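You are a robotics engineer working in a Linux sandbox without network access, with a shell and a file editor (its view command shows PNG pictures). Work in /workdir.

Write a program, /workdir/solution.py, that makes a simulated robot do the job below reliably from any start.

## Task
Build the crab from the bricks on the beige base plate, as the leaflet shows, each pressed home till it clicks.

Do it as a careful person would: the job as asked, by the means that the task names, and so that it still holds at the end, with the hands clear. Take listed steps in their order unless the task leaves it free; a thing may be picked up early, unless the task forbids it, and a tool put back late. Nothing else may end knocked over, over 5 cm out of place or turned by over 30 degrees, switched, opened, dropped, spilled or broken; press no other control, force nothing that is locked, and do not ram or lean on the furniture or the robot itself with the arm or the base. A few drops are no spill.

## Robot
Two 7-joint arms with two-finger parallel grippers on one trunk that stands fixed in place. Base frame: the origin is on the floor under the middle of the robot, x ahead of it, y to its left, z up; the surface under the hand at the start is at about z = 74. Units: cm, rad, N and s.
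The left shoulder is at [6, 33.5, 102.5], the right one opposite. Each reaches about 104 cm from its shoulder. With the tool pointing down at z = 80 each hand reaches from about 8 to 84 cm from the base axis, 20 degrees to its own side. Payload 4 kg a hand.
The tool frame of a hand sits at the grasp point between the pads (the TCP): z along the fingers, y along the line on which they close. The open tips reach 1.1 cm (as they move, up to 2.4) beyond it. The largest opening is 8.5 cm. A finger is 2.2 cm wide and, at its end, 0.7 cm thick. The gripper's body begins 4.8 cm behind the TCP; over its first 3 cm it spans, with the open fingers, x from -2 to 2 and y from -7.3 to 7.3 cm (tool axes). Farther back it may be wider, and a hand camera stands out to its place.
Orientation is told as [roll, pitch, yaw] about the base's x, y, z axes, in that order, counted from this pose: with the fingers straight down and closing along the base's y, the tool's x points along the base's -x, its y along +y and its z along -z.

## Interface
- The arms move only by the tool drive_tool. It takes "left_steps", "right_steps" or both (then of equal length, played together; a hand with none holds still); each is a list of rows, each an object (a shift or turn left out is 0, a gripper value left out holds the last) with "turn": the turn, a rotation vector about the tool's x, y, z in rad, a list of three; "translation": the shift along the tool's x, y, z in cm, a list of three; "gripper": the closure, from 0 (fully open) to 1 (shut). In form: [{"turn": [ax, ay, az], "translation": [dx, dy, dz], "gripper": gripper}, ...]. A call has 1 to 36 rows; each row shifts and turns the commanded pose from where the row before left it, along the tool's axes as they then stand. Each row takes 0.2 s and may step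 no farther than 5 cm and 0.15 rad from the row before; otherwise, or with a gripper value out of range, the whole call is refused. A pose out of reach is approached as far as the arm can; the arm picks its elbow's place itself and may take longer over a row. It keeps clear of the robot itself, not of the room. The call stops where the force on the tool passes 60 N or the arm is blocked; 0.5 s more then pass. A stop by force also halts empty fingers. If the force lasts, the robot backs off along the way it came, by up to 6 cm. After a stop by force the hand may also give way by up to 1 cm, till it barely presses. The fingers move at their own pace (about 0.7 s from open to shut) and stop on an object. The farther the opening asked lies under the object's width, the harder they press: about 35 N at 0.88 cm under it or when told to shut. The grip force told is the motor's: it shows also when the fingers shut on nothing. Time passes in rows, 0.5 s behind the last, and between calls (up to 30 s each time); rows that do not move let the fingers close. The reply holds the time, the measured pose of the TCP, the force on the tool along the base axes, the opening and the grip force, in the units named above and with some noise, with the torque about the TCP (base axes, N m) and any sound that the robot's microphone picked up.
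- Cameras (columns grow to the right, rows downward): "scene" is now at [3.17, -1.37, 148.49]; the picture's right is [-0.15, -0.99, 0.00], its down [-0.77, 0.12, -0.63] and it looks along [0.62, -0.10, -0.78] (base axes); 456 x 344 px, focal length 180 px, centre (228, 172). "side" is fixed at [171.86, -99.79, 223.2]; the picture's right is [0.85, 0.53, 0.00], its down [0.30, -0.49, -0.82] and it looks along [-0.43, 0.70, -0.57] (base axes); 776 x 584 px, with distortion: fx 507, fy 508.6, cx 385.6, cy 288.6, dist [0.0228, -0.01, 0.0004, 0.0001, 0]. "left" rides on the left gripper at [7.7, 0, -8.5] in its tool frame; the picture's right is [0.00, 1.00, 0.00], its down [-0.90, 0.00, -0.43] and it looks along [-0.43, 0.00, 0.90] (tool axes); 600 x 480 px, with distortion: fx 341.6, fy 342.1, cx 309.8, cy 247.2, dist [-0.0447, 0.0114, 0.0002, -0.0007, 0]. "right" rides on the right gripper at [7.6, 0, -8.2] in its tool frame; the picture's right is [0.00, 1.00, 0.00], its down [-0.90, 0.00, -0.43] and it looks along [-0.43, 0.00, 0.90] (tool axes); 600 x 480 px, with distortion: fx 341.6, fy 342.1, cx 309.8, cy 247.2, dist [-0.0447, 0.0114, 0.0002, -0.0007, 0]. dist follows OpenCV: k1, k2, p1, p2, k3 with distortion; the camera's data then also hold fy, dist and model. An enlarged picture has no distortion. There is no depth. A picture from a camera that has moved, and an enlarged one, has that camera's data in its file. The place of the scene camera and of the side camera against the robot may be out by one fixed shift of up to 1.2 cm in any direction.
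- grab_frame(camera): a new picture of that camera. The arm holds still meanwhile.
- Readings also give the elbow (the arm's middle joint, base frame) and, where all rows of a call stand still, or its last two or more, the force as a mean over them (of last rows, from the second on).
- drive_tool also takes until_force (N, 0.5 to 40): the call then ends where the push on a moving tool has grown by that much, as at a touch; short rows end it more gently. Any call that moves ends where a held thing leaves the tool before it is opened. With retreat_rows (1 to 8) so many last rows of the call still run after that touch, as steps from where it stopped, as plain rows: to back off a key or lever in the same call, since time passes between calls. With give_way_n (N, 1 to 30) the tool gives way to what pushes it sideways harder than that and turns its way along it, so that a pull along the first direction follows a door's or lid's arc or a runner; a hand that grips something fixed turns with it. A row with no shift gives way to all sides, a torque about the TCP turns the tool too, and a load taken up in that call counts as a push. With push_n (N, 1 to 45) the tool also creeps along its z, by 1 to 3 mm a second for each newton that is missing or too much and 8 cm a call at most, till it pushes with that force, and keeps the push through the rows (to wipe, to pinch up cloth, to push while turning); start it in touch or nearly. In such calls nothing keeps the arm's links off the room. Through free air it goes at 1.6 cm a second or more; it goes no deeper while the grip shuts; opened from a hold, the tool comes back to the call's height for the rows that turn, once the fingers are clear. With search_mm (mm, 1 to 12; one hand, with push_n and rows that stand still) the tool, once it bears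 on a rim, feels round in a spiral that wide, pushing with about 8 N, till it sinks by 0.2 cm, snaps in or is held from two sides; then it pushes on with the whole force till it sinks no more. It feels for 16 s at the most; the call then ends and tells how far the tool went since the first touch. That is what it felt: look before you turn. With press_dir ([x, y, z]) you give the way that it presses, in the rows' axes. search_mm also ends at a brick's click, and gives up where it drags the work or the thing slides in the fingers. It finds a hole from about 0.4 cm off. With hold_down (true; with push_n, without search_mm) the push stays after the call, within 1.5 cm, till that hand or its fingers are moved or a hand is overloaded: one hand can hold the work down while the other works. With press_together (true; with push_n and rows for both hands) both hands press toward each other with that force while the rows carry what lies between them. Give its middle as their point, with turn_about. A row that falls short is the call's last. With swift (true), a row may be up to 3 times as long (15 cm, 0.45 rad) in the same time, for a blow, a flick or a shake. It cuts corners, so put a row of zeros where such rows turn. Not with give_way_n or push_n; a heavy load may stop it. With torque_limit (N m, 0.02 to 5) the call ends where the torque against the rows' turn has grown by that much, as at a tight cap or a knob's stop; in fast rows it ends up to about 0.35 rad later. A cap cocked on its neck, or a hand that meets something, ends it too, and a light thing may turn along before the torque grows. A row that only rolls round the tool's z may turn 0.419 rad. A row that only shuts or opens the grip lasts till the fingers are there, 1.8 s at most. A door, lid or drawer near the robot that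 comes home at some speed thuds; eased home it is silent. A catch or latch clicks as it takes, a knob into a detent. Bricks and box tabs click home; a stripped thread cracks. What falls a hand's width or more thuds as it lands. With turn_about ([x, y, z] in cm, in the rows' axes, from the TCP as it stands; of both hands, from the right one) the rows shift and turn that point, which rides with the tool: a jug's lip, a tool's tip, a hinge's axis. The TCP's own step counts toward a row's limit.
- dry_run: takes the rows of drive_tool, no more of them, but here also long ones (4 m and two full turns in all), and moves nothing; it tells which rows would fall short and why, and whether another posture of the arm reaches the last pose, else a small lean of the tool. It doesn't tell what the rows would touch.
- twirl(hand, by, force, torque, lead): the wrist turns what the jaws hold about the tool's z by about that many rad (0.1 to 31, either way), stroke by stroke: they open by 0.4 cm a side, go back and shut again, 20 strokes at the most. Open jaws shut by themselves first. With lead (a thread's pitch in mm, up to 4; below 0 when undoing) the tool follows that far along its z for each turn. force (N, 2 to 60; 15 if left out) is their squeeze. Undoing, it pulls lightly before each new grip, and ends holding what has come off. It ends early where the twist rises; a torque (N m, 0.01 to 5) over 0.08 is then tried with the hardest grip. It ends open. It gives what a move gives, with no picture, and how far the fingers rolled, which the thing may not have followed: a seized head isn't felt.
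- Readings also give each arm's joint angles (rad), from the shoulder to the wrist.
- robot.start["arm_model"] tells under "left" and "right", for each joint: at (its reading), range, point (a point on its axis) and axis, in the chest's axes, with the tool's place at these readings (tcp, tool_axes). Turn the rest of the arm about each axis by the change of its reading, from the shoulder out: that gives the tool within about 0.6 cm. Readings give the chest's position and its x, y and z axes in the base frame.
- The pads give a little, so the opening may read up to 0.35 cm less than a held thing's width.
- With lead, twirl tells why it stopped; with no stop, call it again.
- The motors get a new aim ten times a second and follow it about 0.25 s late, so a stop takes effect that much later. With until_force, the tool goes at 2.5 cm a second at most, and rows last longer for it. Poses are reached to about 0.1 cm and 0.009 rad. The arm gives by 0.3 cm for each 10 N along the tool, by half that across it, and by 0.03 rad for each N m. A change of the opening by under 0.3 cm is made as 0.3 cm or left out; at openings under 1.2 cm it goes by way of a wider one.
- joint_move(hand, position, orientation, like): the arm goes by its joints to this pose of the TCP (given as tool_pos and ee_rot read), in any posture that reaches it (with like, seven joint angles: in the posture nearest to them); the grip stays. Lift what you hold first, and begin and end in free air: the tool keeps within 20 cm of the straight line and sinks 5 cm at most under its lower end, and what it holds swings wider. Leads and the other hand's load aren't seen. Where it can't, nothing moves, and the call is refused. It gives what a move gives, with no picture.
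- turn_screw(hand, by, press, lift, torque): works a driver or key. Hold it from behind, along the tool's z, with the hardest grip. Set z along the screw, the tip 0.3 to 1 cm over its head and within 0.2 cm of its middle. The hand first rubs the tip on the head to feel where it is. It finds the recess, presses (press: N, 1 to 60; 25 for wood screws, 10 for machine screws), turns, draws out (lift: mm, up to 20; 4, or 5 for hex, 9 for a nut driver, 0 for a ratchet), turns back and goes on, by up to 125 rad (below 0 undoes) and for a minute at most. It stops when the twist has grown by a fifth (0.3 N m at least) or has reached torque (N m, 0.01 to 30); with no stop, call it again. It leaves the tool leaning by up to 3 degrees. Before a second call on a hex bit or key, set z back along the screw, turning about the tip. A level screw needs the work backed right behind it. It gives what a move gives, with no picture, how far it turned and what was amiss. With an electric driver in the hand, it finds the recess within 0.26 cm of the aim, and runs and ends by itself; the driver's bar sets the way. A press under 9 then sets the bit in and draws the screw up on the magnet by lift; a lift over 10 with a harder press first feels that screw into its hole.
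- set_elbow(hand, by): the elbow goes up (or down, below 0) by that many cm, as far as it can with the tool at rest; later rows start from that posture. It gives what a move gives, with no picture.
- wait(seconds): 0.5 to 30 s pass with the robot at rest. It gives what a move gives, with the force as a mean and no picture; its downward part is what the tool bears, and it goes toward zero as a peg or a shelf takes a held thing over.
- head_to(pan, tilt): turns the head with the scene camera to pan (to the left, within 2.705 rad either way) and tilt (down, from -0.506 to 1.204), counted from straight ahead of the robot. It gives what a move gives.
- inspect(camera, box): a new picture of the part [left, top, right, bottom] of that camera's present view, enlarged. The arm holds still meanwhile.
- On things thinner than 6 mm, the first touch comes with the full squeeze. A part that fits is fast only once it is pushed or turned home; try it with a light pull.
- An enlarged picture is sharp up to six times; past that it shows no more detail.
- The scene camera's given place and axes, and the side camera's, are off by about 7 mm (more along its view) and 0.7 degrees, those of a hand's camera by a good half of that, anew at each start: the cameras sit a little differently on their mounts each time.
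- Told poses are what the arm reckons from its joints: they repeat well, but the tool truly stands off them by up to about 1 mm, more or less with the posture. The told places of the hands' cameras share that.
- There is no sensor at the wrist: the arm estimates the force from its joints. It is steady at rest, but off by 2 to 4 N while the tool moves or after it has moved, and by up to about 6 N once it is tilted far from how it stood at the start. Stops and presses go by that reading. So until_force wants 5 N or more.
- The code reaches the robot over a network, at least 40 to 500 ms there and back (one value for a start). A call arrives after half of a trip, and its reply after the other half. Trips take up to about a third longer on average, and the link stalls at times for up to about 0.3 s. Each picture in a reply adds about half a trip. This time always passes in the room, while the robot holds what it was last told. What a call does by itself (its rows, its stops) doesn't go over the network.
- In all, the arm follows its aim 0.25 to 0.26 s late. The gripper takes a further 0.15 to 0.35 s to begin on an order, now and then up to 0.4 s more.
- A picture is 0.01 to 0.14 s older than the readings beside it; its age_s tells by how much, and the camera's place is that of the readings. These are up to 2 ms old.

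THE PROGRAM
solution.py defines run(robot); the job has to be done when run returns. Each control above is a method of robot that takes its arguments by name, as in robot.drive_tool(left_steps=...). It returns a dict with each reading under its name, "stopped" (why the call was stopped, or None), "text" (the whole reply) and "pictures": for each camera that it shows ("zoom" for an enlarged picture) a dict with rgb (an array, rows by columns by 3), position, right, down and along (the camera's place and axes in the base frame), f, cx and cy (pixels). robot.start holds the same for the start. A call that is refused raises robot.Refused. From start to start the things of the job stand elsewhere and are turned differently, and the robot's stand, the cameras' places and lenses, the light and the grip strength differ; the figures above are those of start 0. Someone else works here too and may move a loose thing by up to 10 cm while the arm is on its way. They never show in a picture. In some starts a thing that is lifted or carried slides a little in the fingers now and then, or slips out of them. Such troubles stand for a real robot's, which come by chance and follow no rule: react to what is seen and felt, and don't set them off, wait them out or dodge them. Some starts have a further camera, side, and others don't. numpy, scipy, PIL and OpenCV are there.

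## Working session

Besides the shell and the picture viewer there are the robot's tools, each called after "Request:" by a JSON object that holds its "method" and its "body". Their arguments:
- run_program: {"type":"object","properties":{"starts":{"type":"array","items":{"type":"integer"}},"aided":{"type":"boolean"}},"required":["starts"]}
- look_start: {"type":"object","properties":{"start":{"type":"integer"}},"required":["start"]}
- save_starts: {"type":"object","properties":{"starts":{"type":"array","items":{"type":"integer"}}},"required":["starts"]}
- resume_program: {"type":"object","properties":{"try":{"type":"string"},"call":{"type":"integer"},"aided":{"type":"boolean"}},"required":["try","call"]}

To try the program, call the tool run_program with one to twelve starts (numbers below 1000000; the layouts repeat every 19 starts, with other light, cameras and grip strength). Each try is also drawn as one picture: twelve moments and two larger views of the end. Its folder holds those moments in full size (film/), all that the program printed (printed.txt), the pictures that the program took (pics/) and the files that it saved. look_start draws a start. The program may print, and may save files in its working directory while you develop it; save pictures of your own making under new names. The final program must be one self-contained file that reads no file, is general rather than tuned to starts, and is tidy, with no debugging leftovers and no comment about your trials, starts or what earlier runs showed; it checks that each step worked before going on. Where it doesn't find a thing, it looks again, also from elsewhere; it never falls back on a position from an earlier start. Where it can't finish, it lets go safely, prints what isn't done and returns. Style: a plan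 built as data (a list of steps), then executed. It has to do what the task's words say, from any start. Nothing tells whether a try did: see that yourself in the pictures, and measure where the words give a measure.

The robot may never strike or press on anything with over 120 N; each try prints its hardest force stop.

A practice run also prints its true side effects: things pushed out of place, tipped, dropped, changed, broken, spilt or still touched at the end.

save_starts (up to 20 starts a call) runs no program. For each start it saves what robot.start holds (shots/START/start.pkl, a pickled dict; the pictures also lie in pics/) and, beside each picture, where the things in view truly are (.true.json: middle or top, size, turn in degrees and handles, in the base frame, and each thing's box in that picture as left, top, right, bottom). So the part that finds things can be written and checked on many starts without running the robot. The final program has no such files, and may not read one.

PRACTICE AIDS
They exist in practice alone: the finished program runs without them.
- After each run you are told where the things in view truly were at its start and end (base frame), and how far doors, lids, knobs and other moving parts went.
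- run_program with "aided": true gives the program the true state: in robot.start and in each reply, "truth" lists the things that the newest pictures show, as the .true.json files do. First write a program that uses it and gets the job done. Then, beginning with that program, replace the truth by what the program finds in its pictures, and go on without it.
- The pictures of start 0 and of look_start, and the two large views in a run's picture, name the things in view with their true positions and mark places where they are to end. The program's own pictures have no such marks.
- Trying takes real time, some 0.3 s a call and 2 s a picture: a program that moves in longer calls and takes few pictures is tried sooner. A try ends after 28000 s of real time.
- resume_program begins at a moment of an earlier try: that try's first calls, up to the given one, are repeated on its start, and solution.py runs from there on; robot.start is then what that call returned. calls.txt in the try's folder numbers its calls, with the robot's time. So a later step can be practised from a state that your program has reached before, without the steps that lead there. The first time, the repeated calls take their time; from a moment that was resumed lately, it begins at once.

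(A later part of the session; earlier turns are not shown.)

Request:
{"method": "run_program", "body": {"starts": [324,325,326,327,328,329]}}

```text
start 324: the program ran to its end; ended at 1531 s after 801 calls; force stops 0; side effects: none; picture: runs/050_start324/film.png
truly, at the start (base frame, cm): beige base plate middle [66.4, -10.5, 74.5], turned -64.0 degrees; white two-by-four brick middle [70.9, 30.0, 75.2], turned 71.0 degrees; white two-by-four brick middle [71.6, 9.9, 75.2], turned -94.0 degrees; red two-by-three sloped brick middle [61.9, -52.0, 75.2], turned -82.0 degrees; red two-by-three sloped brick middle [76.4, 20.5, 75.2], turned -98.0 degrees; red two-by-three sloped brick middle [78.5, -33.5, 75.2], turned 121.0 degrees; red two-by-three sloped brick middle [63.9, -43.0, 75.2], turned -89.0 degrees; orange two-by-four brick middle [80.2, 8.8, 75.2], turned -86.0 degrees; orange two-by-four brick middle [59.6, 11.2, 75.2], turned 103.0 degrees; orange two-by-two sloped brick middle [55.0, -26.6, 75.2], turned 94.0 degrees; orange two-by-two sloped brick middle [71.3, 18.5, 75.2], turned -90.0 degrees; red two-by-six brick middle [70.6, -33.1, 75.2], turned -86.0 degrees; red two-by-six brick middle [63.8, -33.0, 75.2], turned -89.0 degrees; red two-by-six brick middle [66.5, 16.4, 75.2], turned -88.0 degrees; red two-by-four brick middle [84.3, 22.1, 75.2], turned 57.0 degrees; red two-by-four sloped brick middle [64.4, 30.8, 75.2], turned -9.0 degrees
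truly, at the end (base frame, cm): beige base plate middle [63.3, -8.1, 74.5], turned -59.0 degrees; white two-by-four brick middle [68.8, -4.8, 75.8], turned 121.0 degrees; white two-by-four brick middle [63.3, -8.1, 75.8], turned 121.0 degrees; red two-by-three sloped brick middle [60.4, -3.3, 75.8], turned 121.0 degrees; red two-by-three sloped brick middle [66.2, -12.9, 75.8], turned -59.0 degrees; red two-by-three sloped brick middle [71.7, -9.6, 75.8], turned -59.0 degrees; red two-by-three sloped brick middle [65.9, 0.0, 75.8], turned 121.0 degrees; orange two-by-four brick middle [61.7, -14.7, 75.8], turned 31.0 degrees; orange two-by-four brick middle [56.8, -6.5, 75.8], turned 31.0 degrees; orange two-by-two sloped brick middle [55.4, -7.3, 77.7], turned -149.0 degrees; orange two-by-two sloped brick middle [60.3, -15.5, 77.7], turned -149.0 degrees; red two-by-six brick middle [64.4, -3.7, 77.7], turned -149.0 degrees; red two-by-six brick middle [66.1, -6.5, 77.7], turned -149.0 degrees; red two-by-six brick middle [67.7, -9.2, 77.7], turned -149.0 degrees; red two-by-four brick middle [67.5, -5.6, 79.7], turned 31.0 degrees; red two-by-four sloped brick middle [69.1, -8.4, 79.7], turned -59.0 degrees
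trying again, as the red 2x6 brick slipped out of the fingers

start 325: the program ran to its end; ended at 1554 s after 766 calls; force stops 0; side effects: none; picture: runs/050_start325/film.png
truly, at the start (base frame, cm): beige base plate middle [75.0, -11.2, 74.5], turned -116.0 degrees; white two-by-four brick middle [70.9, 29.6, 75.2], turned 103.0 degrees; white two-by-four brick middle [71.0, 7.5, 75.2], turned -76.0 degrees; red two-by-three sloped brick middle [53.7, -48.9, 75.2], turned -64.0 degrees; red two-by-three sloped brick middle [78.1, 21.8, 75.2], turned -104.0 degrees; red two-by-three sloped brick middle [79.7, -28.8, 75.2], turned 85.0 degrees; red two-by-three sloped brick middle [61.1, -44.4, 75.2], turned -91.0 degrees; orange two-by-four brick middle [81.9, 9.4, 75.2], turned -76.0 degrees; orange two-by-four brick middle [55.2, 5.1, 75.2], turned 70.0 degrees; orange two-by-two sloped brick middle [59.7, -36.2, 75.2], turned 47.0 degrees; orange two-by-two sloped brick middle [71.4, 16.0, 75.2], turned -68.0 degrees; red two-by-six brick middle [72.0, -31.9, 75.2], turned -85.0 degrees; red two-by-six brick middle [66.2, -33.0, 75.2], turned -94.0 degrees; red two-by-six brick middle [64.7, 9.4, 75.2], turned -82.0 degrees; red two-by-four brick middle [91.0, 17.8, 75.2], turned 86.0 degrees; red two-by-four sloped brick middle [64.7, 25.1, 75.2], turned 6.0 degrees
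truly, at the end (base frame, cm): beige base plate middle [62.0, -9.0, 74.5], turned -118.0 degrees; white two-by-four brick middle [67.7, -12.0, 75.8], turned 62.0 degrees; white two-by-four brick middle [62.0, -9.0, 75.8], turned -118.0 degrees; red two-by-three sloped brick middle [64.6, -4.0, 75.8], turned 62.0 degrees; red two-by-three sloped brick middle [59.4, -14.0, 75.8], turned -117.0 degrees; red two-by-three sloped brick middle [65.1, -16.9, 75.8], turned -118.0 degrees; red two-by-three sloped brick middle [70.3, -7.0, 75.8], turned 63.0 degrees; orange two-by-four brick middle [55.5, -11.1, 75.8], turned -28.0 degrees; orange two-by-four brick middle [60.0, -2.5, 75.8], turned -28.0 degrees; orange two-by-two sloped brick middle [58.6, -1.8, 77.7], turned 152.0 degrees; orange two-by-two sloped brick middle [54.1, -10.3, 77.7], turned 152.0 degrees; red two-by-six brick middle [66.3, -7.7, 77.7], turned -28.0 degrees; red two-by-six brick middle [64.8, -10.5, 77.7], turned -28.0 degrees; red two-by-six brick middle [63.4, -13.3, 77.7], turned 152.0 degrees; red two-by-four brick middle [66.3, -11.2, 79.6], turned 152.0 degrees; red two-by-four sloped brick middle [64.8, -14.1, 79.6], turned -118.0 degrees

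start 326: the program ran to its end; ended at 1644 s after 773 calls; force stops 0; side effects: none; picture: runs/050_start326/film.png
truly, at the start (base frame, cm): beige base plate middle [71.3, -13.4, 74.5], turned -112.0 degrees; white two-by-four brick middle [71.1, 28.9, 75.2], turned 81.0 degrees; white two-by-four brick middle [71.8, 8.1, 75.2], turned -80.0 degrees; red two-by-three sloped brick middle [66.5, -51.6, 75.2], turned -74.0 degrees; red two-by-three sloped brick middle [87.8, 14.3, 75.2], turned -89.0 degrees; red two-by-three sloped brick middle [81.4, -34.0, 75.2], turned 69.0 degrees; red two-by-three sloped brick middle [60.3, -46.2, 75.2], turned -105.0 degrees; orange two-by-four brick middle [81.0, 4.1, 75.2], turned -70.0 degrees; orange two-by-four brick middle [55.8, 4.0, 75.2], turned 76.0 degrees; orange two-by-two sloped brick middle [53.6, -30.8, 75.2], turned 98.0 degrees; orange two-by-two sloped brick middle [72.8, 21.0, 75.2], turned -106.0 degrees; red two-by-six brick middle [71.5, -32.3, 75.2], turned -87.0 degrees; red two-by-six brick middle [65.8, -31.6, 75.2], turned -89.0 degrees; red two-by-six brick middle [64.7, 9.6, 75.2], turned -94.0 degrees; red two-by-four brick middle [89.0, 25.3, 75.2], turned 128.0 degrees; red two-by-four sloped brick middle [62.9, 29.7, 75.2], turned -2.0 degrees
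truly, at the end (base frame, cm): beige base plate middle [62.8, -13.9, 74.5], turned -115.0 degrees; white two-by-four brick middle [68.6, -16.6, 75.8], turned 65.0 degrees; white two-by-four brick middle [62.8, -13.9, 75.8], turned -115.0 degrees; red two-by-three sloped brick middle [65.1, -8.8, 75.8], turned 65.0 degrees; red two-by-three sloped brick middle [60.4, -19.0, 75.8], turned -115.0 degrees; red two-by-three sloped brick middle [66.2, -21.7, 75.8], turned -115.0 degrees; red two-by-three sloped brick middle [70.9, -11.5, 75.8], turned 65.0 degrees; orange two-by-four brick middle [56.4, -16.3, 75.8], turned -25.0 degrees; orange two-by-four brick middle [60.4, -7.6, 75.8], turned -25.0 degrees; orange two-by-two sloped brick middle [58.9, -6.9, 77.7], turned 155.0 degrees; orange two-by-two sloped brick middle [54.9, -15.6, 77.7], turned 155.0 degrees; red two-by-six brick middle [67.0, -12.3, 77.7], turned -25.0 degrees; red two-by-six brick middle [65.7, -15.3, 77.7], turned -25.0 degrees; red two-by-six brick middle [64.3, -18.2, 77.7], turned -25.0 degrees; red two-by-four brick middle [67.1, -15.9, 79.6], turned 155.0 degrees; red two-by-four sloped brick middle [65.8, -18.8, 79.7], turned -115.0 degrees
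trying again, as the white 2x2 brick slipped out of the fingers

start 327: the program ran to its end; ended at 1588 s after 822 calls; force stops 0; side effects: none; picture: runs/050_start327/film.png
truly, at the start (base frame, cm): beige base plate middle [68.2, -11.6, 74.5], turned -117.0 degrees; white two-by-four brick middle [72.6, 25.7, 75.2], turned 81.0 degrees; white two-by-four brick middle [65.2, 7.1, 75.2], turned -103.0 degrees; red two-by-three sloped brick middle [61.2, -50.8, 75.2], turned -86.0 degrees; red two-by-three sloped brick middle [85.8, 9.6, 75.2], turned -115.0 degrees; red two-by-three sloped brick middle [78.0, -29.9, 75.2], turned 100.0 degrees; red two-by-three sloped brick middle [64.7, -43.0, 75.2], turned -93.0 degrees; orange two-by-four brick middle [78.6, 8.2, 75.2], turned -68.0 degrees; orange two-by-four brick middle [52.8, 1.7, 75.2], turned 94.0 degrees; orange two-by-two sloped brick middle [56.2, -29.8, 75.2], turned 104.0 degrees; orange two-by-two sloped brick middle [76.3, 17.2, 75.2], turned -70.0 degrees; red two-by-six brick middle [72.2, -32.7, 75.2], turned -92.0 degrees; red two-by-six brick middle [64.4, -33.5, 75.2], turned -80.0 degrees; red two-by-six brick middle [64.7, 17.0, 75.2], turned -90.0 degrees; red two-by-four brick middle [91.5, 24.0, 75.2], turned 93.0 degrees; red two-by-four sloped brick middle [64.7, 29.3, 75.2], turned -26.0 degrees
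truly, at the end (base frame, cm): beige base plate middle [60.1, -13.4, 74.5], turned -116.0 degrees; white two-by-four brick middle [60.1, -13.4, 75.8], turned 63.0 degrees; white two-by-four brick middle [65.9, -16.2, 75.8], turned -116.0 degrees; red two-by-three sloped brick middle [62.6, -8.4, 75.8], turned 63.0 degrees; red two-by-three sloped brick middle [57.6, -18.4, 75.8], turned -116.0 degrees; red two-by-three sloped brick middle [63.4, -21.2, 75.8], turned -116.0 degrees; red two-by-three sloped brick middle [68.4, -11.2, 75.8], turned 63.0 degrees; orange two-by-four brick middle [53.7, -15.5, 75.8], turned -27.0 degrees; orange two-by-four brick middle [58.0, -6.9, 75.8], turned 153.0 degrees; orange two-by-two sloped brick middle [56.6, -6.2, 77.7], turned 153.0 degrees; orange two-by-two sloped brick middle [52.3, -14.8, 77.7], turned 154.0 degrees; red two-by-six brick middle [64.4, -11.9, 77.7], turned -26.0 degrees; red two-by-six brick middle [63.0, -14.8, 77.7], turned -27.0 degrees; red two-by-six brick middle [61.6, -17.7, 77.7], turned -26.0 degrees; red two-by-four brick middle [64.4, -15.5, 79.7], turned 154.0 degrees; red two-by-four sloped brick middle [63.0, -18.4, 79.7], turned -117.0 degrees
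trying again, as the red 2x3 sloped brick slipped out of the fingers
trying again, as the red 2x3 sloped brick slipped out of the fingers
trying again, as the black round brick slipped out of the fingers

start 328: the program ran to its end; ended at 1548 s after 765 calls; force stops 0; side effects: none; picture: runs/050_start328/film.png
truly, at the start (base frame, cm): beige base plate middle [72.7, -10.3, 74.5], turned -121.0 degrees; white two-by-four brick middle [84.8, 14.6, 75.2], turned 94.0 degrees; white two-by-four brick middle [71.9, 11.6, 75.2], turned -96.0 degrees; red two-by-three sloped brick middle [54.7, -48.3, 75.2], turned -120.0 degrees; red two-by-three sloped brick middle [79.2, 17.6, 75.2], turned -86.0 degrees; red two-by-three sloped brick middle [79.5, -33.0, 75.2], turned 104.0 degrees; red two-by-three sloped brick middle [61.3, -42.5, 75.2], turned -94.0 degrees; orange two-by-four brick middle [77.7, 7.4, 75.2], turned -79.0 degrees; orange two-by-four brick middle [56.6, 9.2, 75.2], turned 85.0 degrees; orange two-by-two sloped brick middle [54.2, -23.4, 75.2], turned 75.0 degrees; orange two-by-two sloped brick middle [62.9, 22.3, 75.2], turned -91.0 degrees; red two-by-six brick middle [70.2, -33.1, 75.2], turned -91.0 degrees; red two-by-six brick middle [64.4, -30.0, 75.2], turned -100.0 degrees; red two-by-six brick middle [65.1, 12.4, 75.2], turned -72.0 degrees; red two-by-four brick middle [80.5, 26.9, 75.2], turned 79.0 degrees; red two-by-four sloped brick middle [64.5, 31.2, 75.2], turned -37.0 degrees
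truly, at the end (base frame, cm): beige base plate middle [61.0, -9.6, 74.5], turned -118.0 degrees; white two-by-four brick middle [61.0, -9.7, 75.8], turned 62.0 degrees; white two-by-four brick middle [66.6, -12.6, 75.8], turned -118.0 degrees; red two-by-three sloped brick middle [63.6, -4.7, 75.8], turned 62.0 degrees; red two-by-three sloped brick middle [58.4, -14.6, 75.8], turned -118.0 degrees; red two-by-three sloped brick middle [64.0, -17.6, 75.8], turned -118.0 degrees; red two-by-three sloped brick middle [69.3, -7.7, 75.8], turned 62.0 degrees; orange two-by-four brick middle [54.5, -11.6, 75.8], turned -28.0 degrees; orange two-by-four brick middle [59.0, -3.2, 75.8], turned 152.0 degrees; orange two-by-two sloped brick middle [57.6, -2.4, 77.7], turned 152.0 degrees; orange two-by-two sloped brick middle [53.1, -10.9, 77.7], turned 152.0 degrees; red two-by-six brick middle [65.3, -8.3, 77.7], turned -28.0 degrees; red two-by-six brick middle [63.8, -11.1, 77.7], turned -28.0 degrees; red two-by-six brick middle [62.3, -14.0, 77.7], turned -28.0 degrees; red two-by-four brick middle [65.2, -11.9, 79.6], turned 152.0 degrees; red two-by-four sloped brick middle [63.7, -14.7, 79.6], turned -118.0 degrees

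start 329: the program ran to its end; ended at 1701 s after 759 calls; force stops 0; side effects: none; picture: runs/050_start329/film.png
truly, at the start (base frame, cm): beige base plate middle [65.8, -11.0, 74.5], turned -88.0 degrees; white two-by-four brick middle [71.3, 27.8, 75.2], turned 85.0 degrees; white two-by-four brick middle [71.7, 11.1, 75.2], turned -91.0 degrees; red two-by-three sloped brick middle [58.9, -38.6, 75.2], turned -101.0 degrees; red two-by-three sloped brick middle [78.0, 18.6, 75.2], turned -94.0 degrees; red two-by-three sloped brick middle [78.4, -26.4, 75.2], turned 104.0 degrees; red two-by-three sloped brick middle [65.2, -39.0, 75.2], turned -76.0 degrees; orange two-by-four brick middle [84.6, 9.9, 75.2], turned -57.0 degrees; orange two-by-four brick middle [57.3, 6.2, 75.2], turned 61.0 degrees; orange two-by-two sloped brick middle [59.6, -28.1, 75.2], turned 64.0 degrees; orange two-by-two sloped brick middle [71.1, 19.6, 75.2], turned -98.0 degrees; red two-by-six brick middle [71.9, -31.1, 75.2], turned -91.0 degrees; red two-by-six brick middle [66.5, -28.0, 75.2], turned -94.0 degrees; red two-by-six brick middle [64.9, 14.6, 75.2], turned -75.0 degrees; red two-by-four brick middle [86.7, 20.1, 75.2], turned 107.0 degrees; red two-by-four sloped brick middle [63.8, 29.2, 75.2], turned 4.0 degrees
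truly, at the end (base frame, cm): beige base plate middle [57.7, -8.7, 74.5], turned -80.0 degrees; white two-by-four brick middle [64.0, -7.6, 75.8], turned 100.0 degrees; white two-by-four brick middle [57.7, -8.7, 75.8], turned -80.0 degrees; red two-by-three sloped brick middle [63.1, -2.1, 75.8], turned 100.0 degrees; red two-by-three sloped brick middle [58.6, -14.2, 75.8], turned -80.0 degrees; red two-by-three sloped brick middle [64.9, -13.2, 75.8], turned -80.0 degrees; red two-by-three sloped brick middle [56.8, -3.2, 75.8], turned 100.0 degrees; orange two-by-four brick middle [53.8, -14.3, 75.8], turned 10.0 degrees; orange two-by-four brick middle [52.2, -4.8, 75.8], turned 10.0 degrees; orange two-by-two sloped brick middle [50.6, -5.1, 77.7], turned -170.0 degrees; orange two-by-two sloped brick middle [52.2, -14.5, 77.7], turned -170.0 degrees; red two-by-six brick middle [60.3, -5.0, 77.7], turned 10.0 degrees; red two-by-six brick middle [60.8, -8.2, 77.7], turned 10.0 degrees; red two-by-six brick middle [61.4, -11.3, 77.7], turned -170.0 degrees; red two-by-four brick middle [62.4, -7.9, 79.6], turned -170.0 degrees; red two-by-four sloped brick middle [63.0, -11.1, 79.7], turned -80.0 degrees
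trying again, as the white 2x2 brick slipped out of the fingers
```

```bash
cd /workdir && python dev/ends.py runs/050_* && cat dev/ends.py
```

```text
# mosaic of the last close views of runs
import sys,glob,re
from PIL import Image, ImageDraw
runs=sys.argv[1:]
W,H=600,480; cols=3
im=Image.new('RGB',(W*cols,H*((len(runs)+cols-1)//cols)))
for i,r in enumerate(runs):
    p=sorted(glob.glob(r+'/pics/*_zoom.png'),key=lambda s:int(re.search(r'(\d+)_zoom',s).group(1)))[-1]
    t=Image.open(p).convert('RGB').resize((W,H)); ImageDraw.Draw(t).text((5,5),r,fill='yellow')
    im.paste(t,(W*(i%cols),H*(i//cols)))
im.save('dev/a.png')
```

View /workdir/dev/a.png

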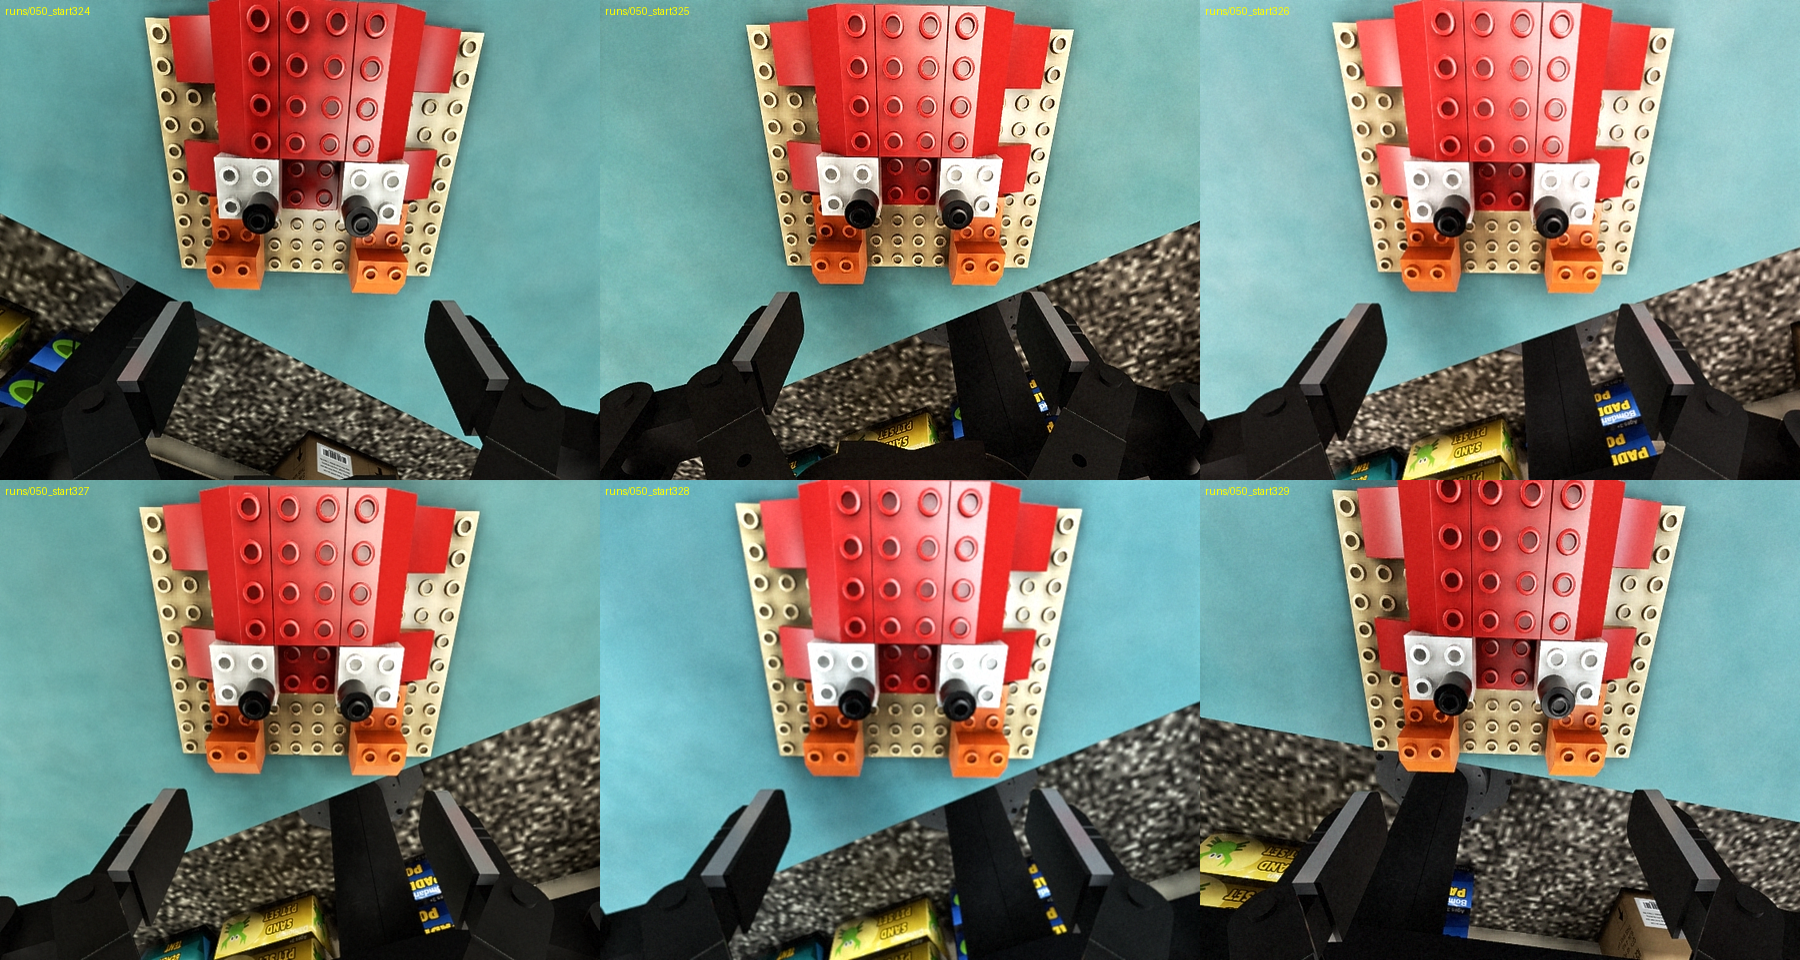

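Request:
{"method": "run_program", "body": {"starts": [330,331,332,333,334,335]}}

```text
start 330: the program ran to its end; ended at 1555 s after 809 calls; force stops 0; side effects: none; picture: runs/051_start330/film.png
truly, at the start (base frame, cm): beige base plate middle [73.1, -12.8, 74.5], turned -80.0 degrees; white two-by-four brick middle [72.4, 27.1, 75.2], turned 79.0 degrees; white two-by-four brick middle [72.1, 8.2, 75.2], turned -93.0 degrees; red two-by-three sloped brick middle [66.0, -51.0, 75.2], turned -72.0 degrees; red two-by-three sloped brick middle [78.0, 15.3, 75.2], turned -63.0 degrees; red two-by-three sloped brick middle [82.4, -30.8, 75.2], turned 101.0 degrees; red two-by-three sloped brick middle [60.2, -42.3, 75.2], turned -117.0 degrees; orange two-by-four brick middle [81.0, 4.6, 75.2], turned -92.0 degrees; orange two-by-four brick middle [53.3, 4.8, 75.2], turned 60.0 degrees; orange two-by-two sloped brick middle [57.9, -33.7, 75.2], turned 71.0 degrees; orange two-by-two sloped brick middle [65.3, 22.6, 75.2], turned -128.0 degrees; red two-by-six brick middle [71.8, -32.9, 75.2], turned -80.0 degrees; red two-by-six brick middle [65.5, -30.7, 75.2], turned -94.0 degrees; red two-by-six brick middle [65.7, 8.5, 75.2], turned -76.0 degrees; red two-by-four brick middle [85.6, 19.1, 75.2], turned 103.0 degrees; red two-by-four sloped brick middle [65.8, 30.1, 75.2], turned 8.0 degrees
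truly, at the end (base frame, cm): beige base plate middle [61.3, -12.4, 74.5], turned -81.0 degrees; white two-by-four brick middle [67.6, -11.4, 75.8], turned 99.0 degrees; white two-by-four brick middle [61.3, -12.4, 75.8], turned -81.0 degrees; red two-by-three sloped brick middle [62.1, -17.9, 75.8], turned -81.0 degrees; red two-by-three sloped brick middle [60.4, -6.8, 75.8], turned 99.0 degrees; red two-by-three sloped brick middle [68.4, -16.9, 75.8], turned -81.0 degrees; red two-by-three sloped brick middle [66.8, -5.9, 75.8], turned 99.0 degrees; orange two-by-four brick middle [57.2, -17.8, 75.8], turned -171.0 degrees; orange two-by-four brick middle [55.8, -8.3, 75.8], turned 9.0 degrees; orange two-by-two sloped brick middle [55.7, -18.0, 77.7], turned -171.0 degrees; orange two-by-two sloped brick middle [54.2, -8.6, 77.7], turned -171.0 degrees; red two-by-six brick middle [64.0, -8.7, 77.7], turned 9.0 degrees; red two-by-six brick middle [64.4, -11.9, 77.7], turned 9.0 degrees; red two-by-six brick middle [64.9, -15.0, 77.7], turned 9.0 degrees; red two-by-four brick middle [66.0, -11.6, 79.7], turned -171.0 degrees; red two-by-four sloped brick middle [66.5, -14.8, 79.7], turned -81.0 degrees
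trying again, as the fingers missed the red 2x3 sloped brick
trying again, as the red 2x3 sloped brick is not where it was seen
trying again, as the fingertips missed the top of the red 2x6 brick

start 331: the program ran to its end; ended at 1576 s after 783 calls; force stops 0; side effects: none; picture: runs/051_start331/film.png
truly, at the start (base frame, cm): beige base plate middle [70.4, -8.6, 74.5], turned -119.0 degrees; white two-by-four brick middle [71.6, 28.1, 75.2], turned 103.0 degrees; white two-by-four brick middle [69.1, 11.1, 75.2], turned -83.0 degrees; red two-by-three sloped brick middle [57.1, -43.9, 75.2], turned -60.0 degrees; red two-by-three sloped brick middle [76.5, 19.9, 75.2], turned -97.0 degrees; red two-by-three sloped brick middle [81.4, -27.5, 75.2], turned 100.0 degrees; red two-by-three sloped brick middle [78.7, -47.3, 75.2], turned -110.0 degrees; orange two-by-four brick middle [78.1, 10.4, 75.2], turned -95.0 degrees; orange two-by-four brick middle [54.1, 8.1, 75.2], turned 96.0 degrees; orange two-by-two sloped brick middle [57.3, -34.0, 75.2], turned 48.0 degrees; orange two-by-two sloped brick middle [71.3, 18.5, 75.2], turned -90.0 degrees; red two-by-six brick middle [71.3, -31.4, 75.2], turned -74.0 degrees; red two-by-six brick middle [64.7, -27.2, 75.2], turned -91.0 degrees; red two-by-six brick middle [64.0, 14.5, 75.2], turned -90.0 degrees; red two-by-four brick middle [84.2, 19.9, 75.2], turned 87.0 degrees; red two-by-four sloped brick middle [64.1, 29.0, 75.2], turned 10.0 degrees
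truly, at the end (base frame, cm): beige base plate middle [60.4, -9.7, 74.5], turned -113.0 degrees; white two-by-four brick middle [66.3, -12.1, 75.8], turned 67.0 degrees; white two-by-four brick middle [60.4, -9.7, 75.8], turned -113.0 degrees; red two-by-three sloped brick middle [68.4, -7.0, 75.8], turned 67.0 degrees; red two-by-three sloped brick middle [58.2, -14.9, 75.8], turned -113.0 degrees; red two-by-three sloped brick middle [64.2, -17.3, 75.8], turned -113.0 degrees; red two-by-three sloped brick middle [62.5, -4.5, 75.8], turned 68.0 degrees; orange two-by-four brick middle [54.1, -12.3, 75.8], turned 157.0 degrees; orange two-by-four brick middle [57.8, -3.4, 75.8], turned 157.0 degrees; orange two-by-two sloped brick middle [56.3, -2.8, 77.7], turned 157.0 degrees; orange two-by-two sloped brick middle [52.6, -11.7, 77.7], turned 158.0 degrees; red two-by-six brick middle [63.3, -10.9, 77.7], turned -23.0 degrees; red two-by-six brick middle [64.6, -8.0, 77.7], turned -23.0 degrees; red two-by-six brick middle [62.1, -13.9, 77.7], turned -23.0 degrees; red two-by-four brick middle [64.8, -11.5, 79.6], turned 157.0 degrees; red two-by-four sloped brick middle [63.6, -14.5, 79.7], turned -113.0 degrees
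trying again, as the fingers missed the white 2x4 brick

start 332: the program ran to its end; ended at 1390 s after 766 calls; force stops 0; side effects: none; picture: runs/051_start332/film.png
truly, at the start (base frame, cm): beige base plate middle [68.4, -9.1, 74.5], turned -78.0 degrees; white two-by-four brick middle [71.2, 30.3, 75.2], turned 60.0 degrees; white two-by-four brick middle [71.1, 8.3, 75.2], turned -81.0 degrees; red two-by-three sloped brick middle [69.3, -54.0, 75.2], turned -82.0 degrees; red two-by-three sloped brick middle [76.8, 20.2, 75.2], turned -96.0 degrees; red two-by-three sloped brick middle [82.0, -32.2, 75.2], turned 75.0 degrees; red two-by-three sloped brick middle [64.3, -42.9, 75.2], turned -100.0 degrees; orange two-by-four brick middle [77.6, 9.0, 75.2], turned -88.0 degrees; orange two-by-four brick middle [54.2, 5.3, 75.2], turned 108.0 degrees; orange two-by-two sloped brick middle [54.2, -23.4, 75.2], turned 120.0 degrees; orange two-by-two sloped brick middle [71.1, 16.6, 75.2], turned -84.0 degrees; red two-by-six brick middle [71.0, -27.2, 75.2], turned -92.0 degrees; red two-by-six brick middle [63.8, -33.6, 75.2], turned -91.0 degrees; red two-by-six brick middle [63.7, 15.4, 75.2], turned -87.0 degrees; red two-by-four brick middle [83.8, 28.5, 75.2], turned 112.0 degrees; red two-by-four sloped brick middle [64.6, 26.0, 75.2], turned 8.0 degrees
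truly, at the end (base frame, cm): beige base plate middle [60.8, -10.6, 74.5], turned -79.0 degrees; white two-by-four brick middle [67.1, -9.4, 75.8], turned 101.0 degrees; white two-by-four brick middle [60.8, -10.6, 75.8], turned -79.0 degrees; red two-by-three sloped brick middle [59.7, -5.1, 75.8], turned 101.0 degrees; red two-by-three sloped brick middle [61.9, -16.1, 75.8], turned -79.0 degrees; red two-by-three sloped brick middle [68.2, -14.9, 75.8], turned -79.0 degrees; red two-by-three sloped brick middle [66.0, -3.9, 75.8], turned 101.0 degrees; orange two-by-four brick middle [57.1, -16.3, 75.8], turned 11.0 degrees; orange two-by-four brick middle [55.2, -6.9, 75.8], turned 11.0 degrees; orange two-by-two sloped brick middle [53.6, -7.2, 77.7], turned -169.0 degrees; orange two-by-two sloped brick middle [55.5, -16.6, 77.7], turned -169.0 degrees; red two-by-six brick middle [64.0, -10.0, 77.7], turned 11.0 degrees; red two-by-six brick middle [63.3, -6.9, 77.7], turned 11.0 degrees; red two-by-six brick middle [64.6, -13.1, 77.7], turned -169.0 degrees; red two-by-four brick middle [65.5, -9.7, 79.7], turned -169.0 degrees; red two-by-four sloped brick middle [66.2, -12.8, 79.7], turned -79.0 degrees

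start 333: the program ran to its end; ended at 1537 s after 783 calls; force stops 0; side effects: none; picture: runs/051_start333/film.png
truly, at the start (base frame, cm): beige base plate middle [70.2, -12.4, 74.5], turned -54.0 degrees; white two-by-four brick middle [84.7, 17.4, 75.2], turned 60.0 degrees; white two-by-four brick middle [64.5, 7.2, 75.2], turned -80.0 degrees; red two-by-three sloped brick middle [56.1, -50.6, 75.2], turned -107.0 degrees; red two-by-three sloped brick middle [71.7, 12.3, 75.2], turned -85.0 degrees; red two-by-three sloped brick middle [81.2, -32.5, 75.2], turned 112.0 degrees; red two-by-three sloped brick middle [66.0, -42.9, 75.2], turned -99.0 degrees; orange two-by-four brick middle [79.5, 7.0, 75.2], turned -74.0 degrees; orange two-by-four brick middle [59.0, 12.0, 75.2], turned 94.0 degrees; orange two-by-two sloped brick middle [54.5, -19.5, 75.2], turned 102.0 degrees; orange two-by-two sloped brick middle [75.1, 18.9, 75.2], turned -71.0 degrees; red two-by-six brick middle [70.3, -33.2, 75.2], turned -84.0 degrees; red two-by-six brick middle [64.7, -32.6, 75.2], turned -86.0 degrees; red two-by-six brick middle [52.1, 7.3, 75.2], turned -81.0 degrees; red two-by-four brick middle [87.6, 27.2, 75.2], turned 70.0 degrees; red two-by-four sloped brick middle [65.5, 15.3, 75.2], turned -2.0 degrees
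truly, at the end (base frame, cm): beige base plate middle [61.9, -8.2, 74.5], turned -56.0 degrees; white two-by-four brick middle [61.9, -8.2, 75.8], turned -56.0 degrees; white two-by-four brick middle [67.2, -4.6, 75.8], turned -56.0 degrees; red two-by-three sloped brick middle [58.8, -3.5, 75.8], turned 124.0 degrees; red two-by-three sloped brick middle [70.3, -9.3, 75.8], turned -56.0 degrees; red two-by-three sloped brick middle [65.0, -12.9, 75.8], turned -56.0 degrees; red two-by-three sloped brick middle [64.1, 0.0, 75.8], turned 124.0 degrees; orange two-by-four brick middle [60.6, -14.9, 75.8], turned 34.0 degrees; orange two-by-four brick middle [55.2, -6.9, 75.8], turned 34.0 degrees; orange two-by-two sloped brick middle [53.9, -7.8, 77.7], turned -146.0 degrees; orange two-by-two sloped brick middle [59.3, -15.8, 77.7], turned -146.0 degrees; red two-by-six brick middle [66.3, -9.1, 77.7], turned -146.0 degrees; red two-by-six brick middle [62.8, -3.8, 77.7], turned -146.0 degrees; red two-by-six brick middle [64.6, -6.4, 77.7], turned -146.0 degrees; red two-by-four brick middle [65.9, -5.5, 79.7], turned 34.0 degrees; red two-by-four sloped brick middle [67.7, -8.2, 79.7], turned -56.0 degrees
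trying again, as the orange 2x2 sloped brick slipped out of the fingers

start 334: the program ran to its end; ended at 1567 s after 765 calls; force stops 0; side effects: none; picture: runs/051_start334/film.png
truly, at the start (base frame, cm): beige base plate middle [73.7, -9.5, 74.5], turned -93.0 degrees; white two-by-four brick middle [71.2, 28.6, 75.2], turned 95.0 degrees; white two-by-four brick middle [71.9, 12.0, 75.2], turned -105.0 degrees; red two-by-three sloped brick middle [58.7, -50.9, 75.2], turned -114.0 degrees; red two-by-three sloped brick middle [79.0, 14.8, 75.2], turned -78.0 degrees; red two-by-three sloped brick middle [79.6, -28.0, 75.2], turned 111.0 degrees; red two-by-three sloped brick middle [64.8, -46.2, 75.2], turned -93.0 degrees; orange two-by-four brick middle [82.4, 6.6, 75.2], turned -54.0 degrees; orange two-by-four brick middle [52.7, -1.3, 75.2], turned 106.0 degrees; orange two-by-two sloped brick middle [59.2, -27.8, 75.2], turned 97.0 degrees; orange two-by-two sloped brick middle [73.1, 20.7, 75.2], turned -77.0 degrees; red two-by-six brick middle [71.3, -28.7, 75.2], turned -103.0 degrees; red two-by-six brick middle [65.0, -33.3, 75.2], turned -90.0 degrees; red two-by-six brick middle [64.7, 11.2, 75.2], turned -98.0 degrees; red two-by-four brick middle [85.5, 19.9, 75.2], turned 75.0 degrees; red two-by-four sloped brick middle [65.0, 24.3, 75.2], turned 15.0 degrees
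truly, at the end (base frame, cm): beige base plate middle [60.7, -9.4, 74.5], turned -99.0 degrees; white two-by-four brick middle [60.7, -9.4, 75.8], turned 81.0 degrees; white two-by-four brick middle [67.0, -10.4, 75.8], turned -99.0 degrees; red two-by-three sloped brick middle [61.6, -3.9, 75.8], turned 81.0 degrees; red two-by-three sloped brick middle [66.2, -15.9, 75.8], turned -99.0 degrees; red two-by-three sloped brick middle [59.9, -14.9, 75.8], turned -99.0 degrees; red two-by-three sloped brick middle [67.9, -4.8, 75.8], turned 81.0 degrees; orange two-by-four brick middle [55.2, -13.4, 75.8], turned -9.0 degrees; orange two-by-four brick middle [56.7, -3.9, 75.8], turned 171.0 degrees; orange two-by-two sloped brick middle [55.1, -3.7, 77.7], turned 171.0 degrees; orange two-by-two sloped brick middle [53.7, -13.2, 77.7], turned 171.0 degrees; red two-by-six brick middle [63.9, -9.9, 77.7], turned -9.0 degrees; red two-by-six brick middle [64.4, -6.7, 77.7], turned -9.0 degrees; red two-by-six brick middle [63.4, -13.0, 77.7], turned 171.0 degrees; red two-by-four brick middle [65.5, -10.1, 79.7], turned -9.0 degrees; red two-by-four sloped brick middle [65.0, -13.3, 79.7], turned -99.0 degrees

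start 335: the program ran to its end; ended at 1865 s after 795 calls; force stops 0; side effects: none; picture: runs/051_start335/film.png
truly, at the start (base frame, cm): beige base plate middle [69.8, -8.3, 74.5], turned -105.0 degrees; white two-by-four brick middle [71.2, 25.7, 75.2], turned 83.0 degrees; white two-by-four brick middle [71.8, 10.2, 75.2], turned -92.0 degrees; red two-by-three sloped brick middle [54.8, -51.1, 75.2], turned -123.0 degrees; red two-by-three sloped brick middle [79.3, 19.7, 75.2], turned -97.0 degrees; red two-by-three sloped brick middle [78.9, -29.5, 75.2], turned 87.0 degrees; red two-by-three sloped brick middle [63.7, -48.4, 75.2], turned -105.0 degrees; orange two-by-four brick middle [81.3, 9.3, 75.2], turned -66.0 degrees; orange two-by-four brick middle [56.4, 8.8, 75.2], turned 95.0 degrees; orange two-by-two sloped brick middle [57.6, -24.3, 75.2], turned 98.0 degrees; orange two-by-two sloped brick middle [70.6, 16.8, 75.2], turned -86.0 degrees; red two-by-six brick middle [70.9, -33.8, 75.2], turned -96.0 degrees; red two-by-six brick middle [64.5, -34.1, 75.2], turned -86.0 degrees; red two-by-six brick middle [65.0, 16.5, 75.2], turned -99.0 degrees; red two-by-four brick middle [82.6, 28.6, 75.2], turned 76.0 degrees; red two-by-four sloped brick middle [63.0, 30.8, 75.2], turned 4.0 degrees
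truly, at the end (base frame, cm): beige base plate middle [59.9, -10.8, 74.5], turned -106.0 degrees; white two-by-four brick middle [66.1, -12.5, 75.8], turned 74.0 degrees; white two-by-four brick middle [59.9, -10.8, 75.8], turned -106.0 degrees; red two-by-three sloped brick middle [61.4, -5.4, 75.8], turned 74.0 degrees; red two-by-three sloped brick middle [58.4, -16.2, 75.8], turned -106.0 degrees; red two-by-three sloped brick middle [64.6, -17.9, 75.8], turned -106.0 degrees; red two-by-three sloped brick middle [67.6, -7.1, 75.8], turned 74.0 degrees; orange two-by-four brick middle [54.0, -14.1, 75.8], turned -16.0 degrees; orange two-by-four brick middle [56.6, -4.9, 75.8], turned 164.0 degrees; orange two-by-two sloped brick middle [55.1, -4.4, 77.7], turned 164.0 degrees; orange two-by-two sloped brick middle [52.5, -13.7, 77.7], turned 164.0 degrees; red two-by-six brick middle [63.9, -8.6, 77.7], turned -16.0 degrees; red two-by-six brick middle [63.0, -11.6, 77.7], turned -16.0 degrees; red two-by-six brick middle [62.1, -14.7, 77.7], turned 164.0 degrees; red two-by-four brick middle [64.5, -12.1, 79.7], turned -16.0 degrees; red two-by-four sloped brick middle [63.7, -15.2, 79.7], turned -106.0 degrees
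trying again, as the fingers missed the red 2x3 sloped brick
trying again, as the red 2x3 sloped brick is not where it was seen
```

```bash
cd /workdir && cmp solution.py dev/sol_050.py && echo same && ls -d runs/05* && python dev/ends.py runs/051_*
```

```text
same
runs/050_start324
runs/050_start325
runs/050_start326
runs/050_start327
runs/050_start328
runs/050_start329
runs/051_start330
runs/051_start331
runs/051_start332
runs/051_start333
runs/051_start334
runs/051_start335
```

View /workdir/dev/a.png

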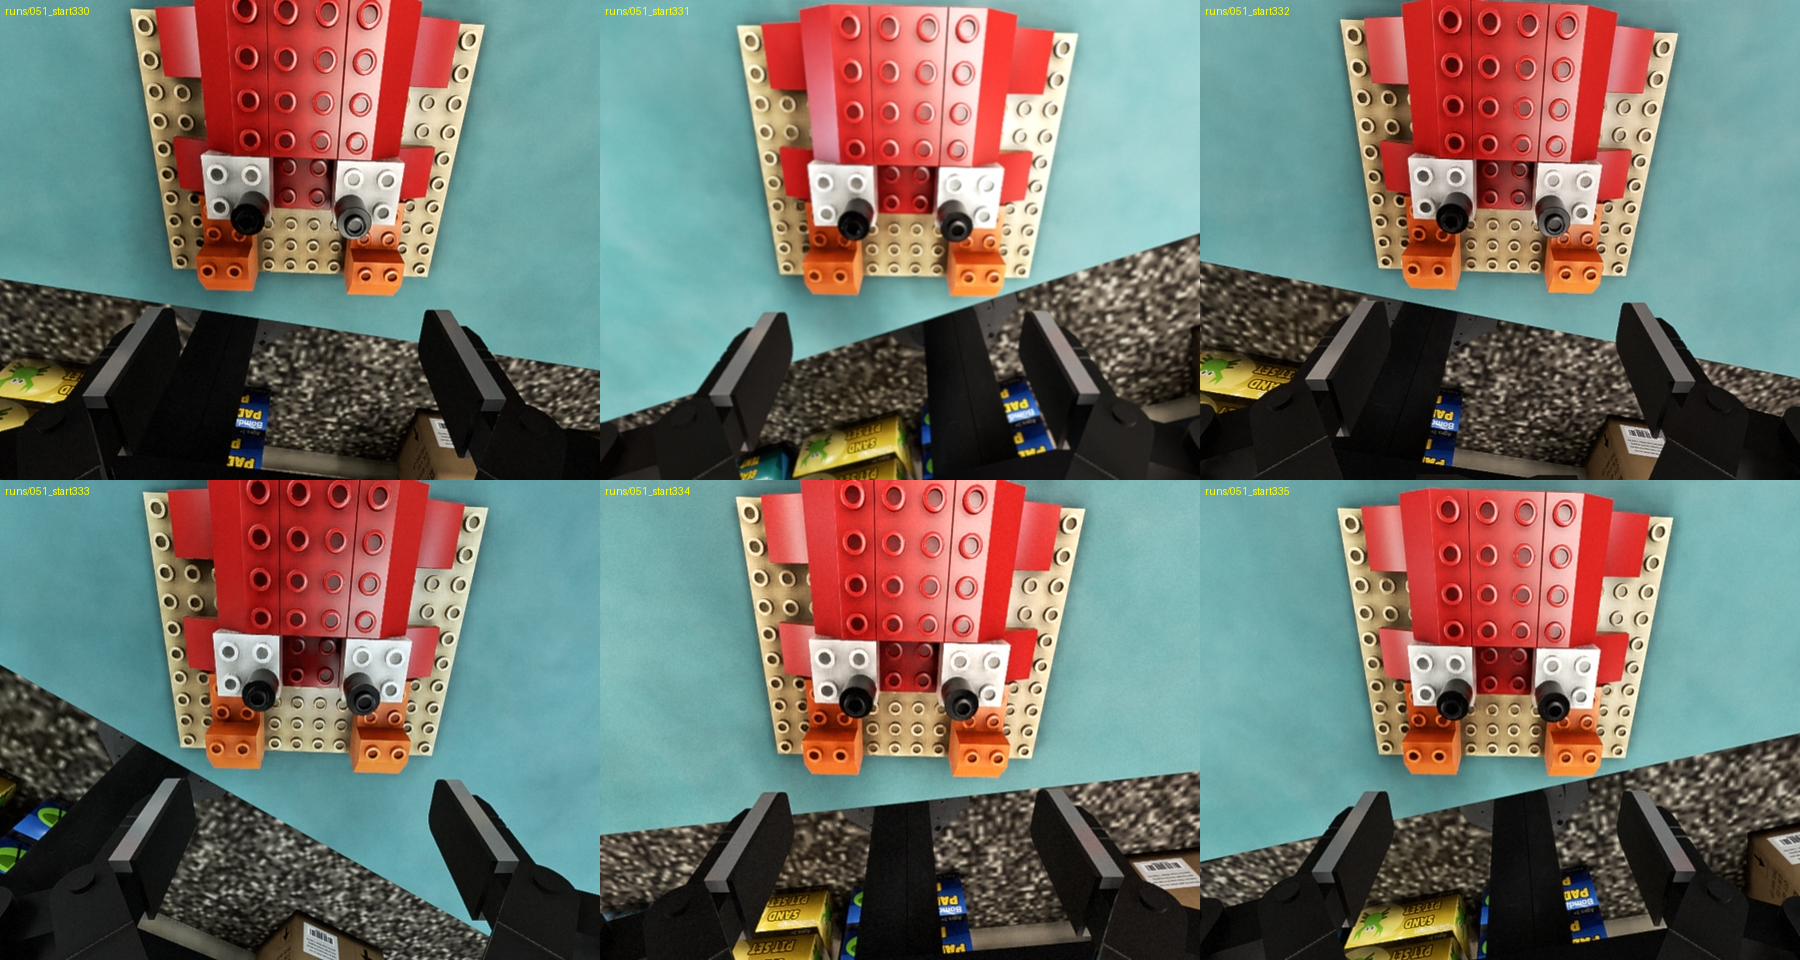

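```bash
cd /workdir && ls runs/051_start330 | head; for r in runs/050_* runs/051_*; do echo $r click=$(grep -o -i "click" $r/calls.txt | wc -l) pop=$(grep -o -i "\bpop\b" $r/calls.txt | wc -l) thud=$(grep -o -i "thud" $r/calls.txt | wc -l) notdone=$(grep -c "not done\|giving up" $r/printed.txt); done; tail -3 runs/051_start330/calls.txt | cut -c1-300; grep -n -i "open(\|\.save\|imwrite\|pickle\|truth\|import " solution.py
```

```text
calls.txt
film
film.png
pics
printed.txt
solution.py
runs/050_start324 click=0 pop=0 thud=0 notdone=0
runs/050_start325 click=0 pop=0 thud=0 notdone=0
runs/050_start326 click=0 pop=0 thud=0 notdone=0
runs/050_start327 click=0 pop=0 thud=0 notdone=0
runs/050_start328 click=0 pop=0 thud=0 notdone=0
runs/050_start329 click=0 pop=0 thud=0 notdone=0
runs/051_start330 click=0 pop=0 thud=0 notdone=0
runs/051_start331 click=0 pop=0 thud=0 notdone=0
runs/051_start332 click=0 pop=0 thud=0 notdone=0
runs/051_start333 click=0 pop=0 thud=0 notdone=0
runs/051_start334 click=0 pop=0 thud=0 notdone=0
runs/051_start335 click=0 pop=0 thud=0 notdone=0
807 1551.7 s drive_tool
808 1551.9 s inspect
809 1555.2 s drive_tool
7:import contextlib
8:import itertools
9:import re
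10:from collections import namedtuple
12:import cv2
13:import numpy as np
14:from scipy.optimize import least_squares
15:from scipy.spatial import ConvexHull
16:from scipy.spatial.transform import Rotation
```

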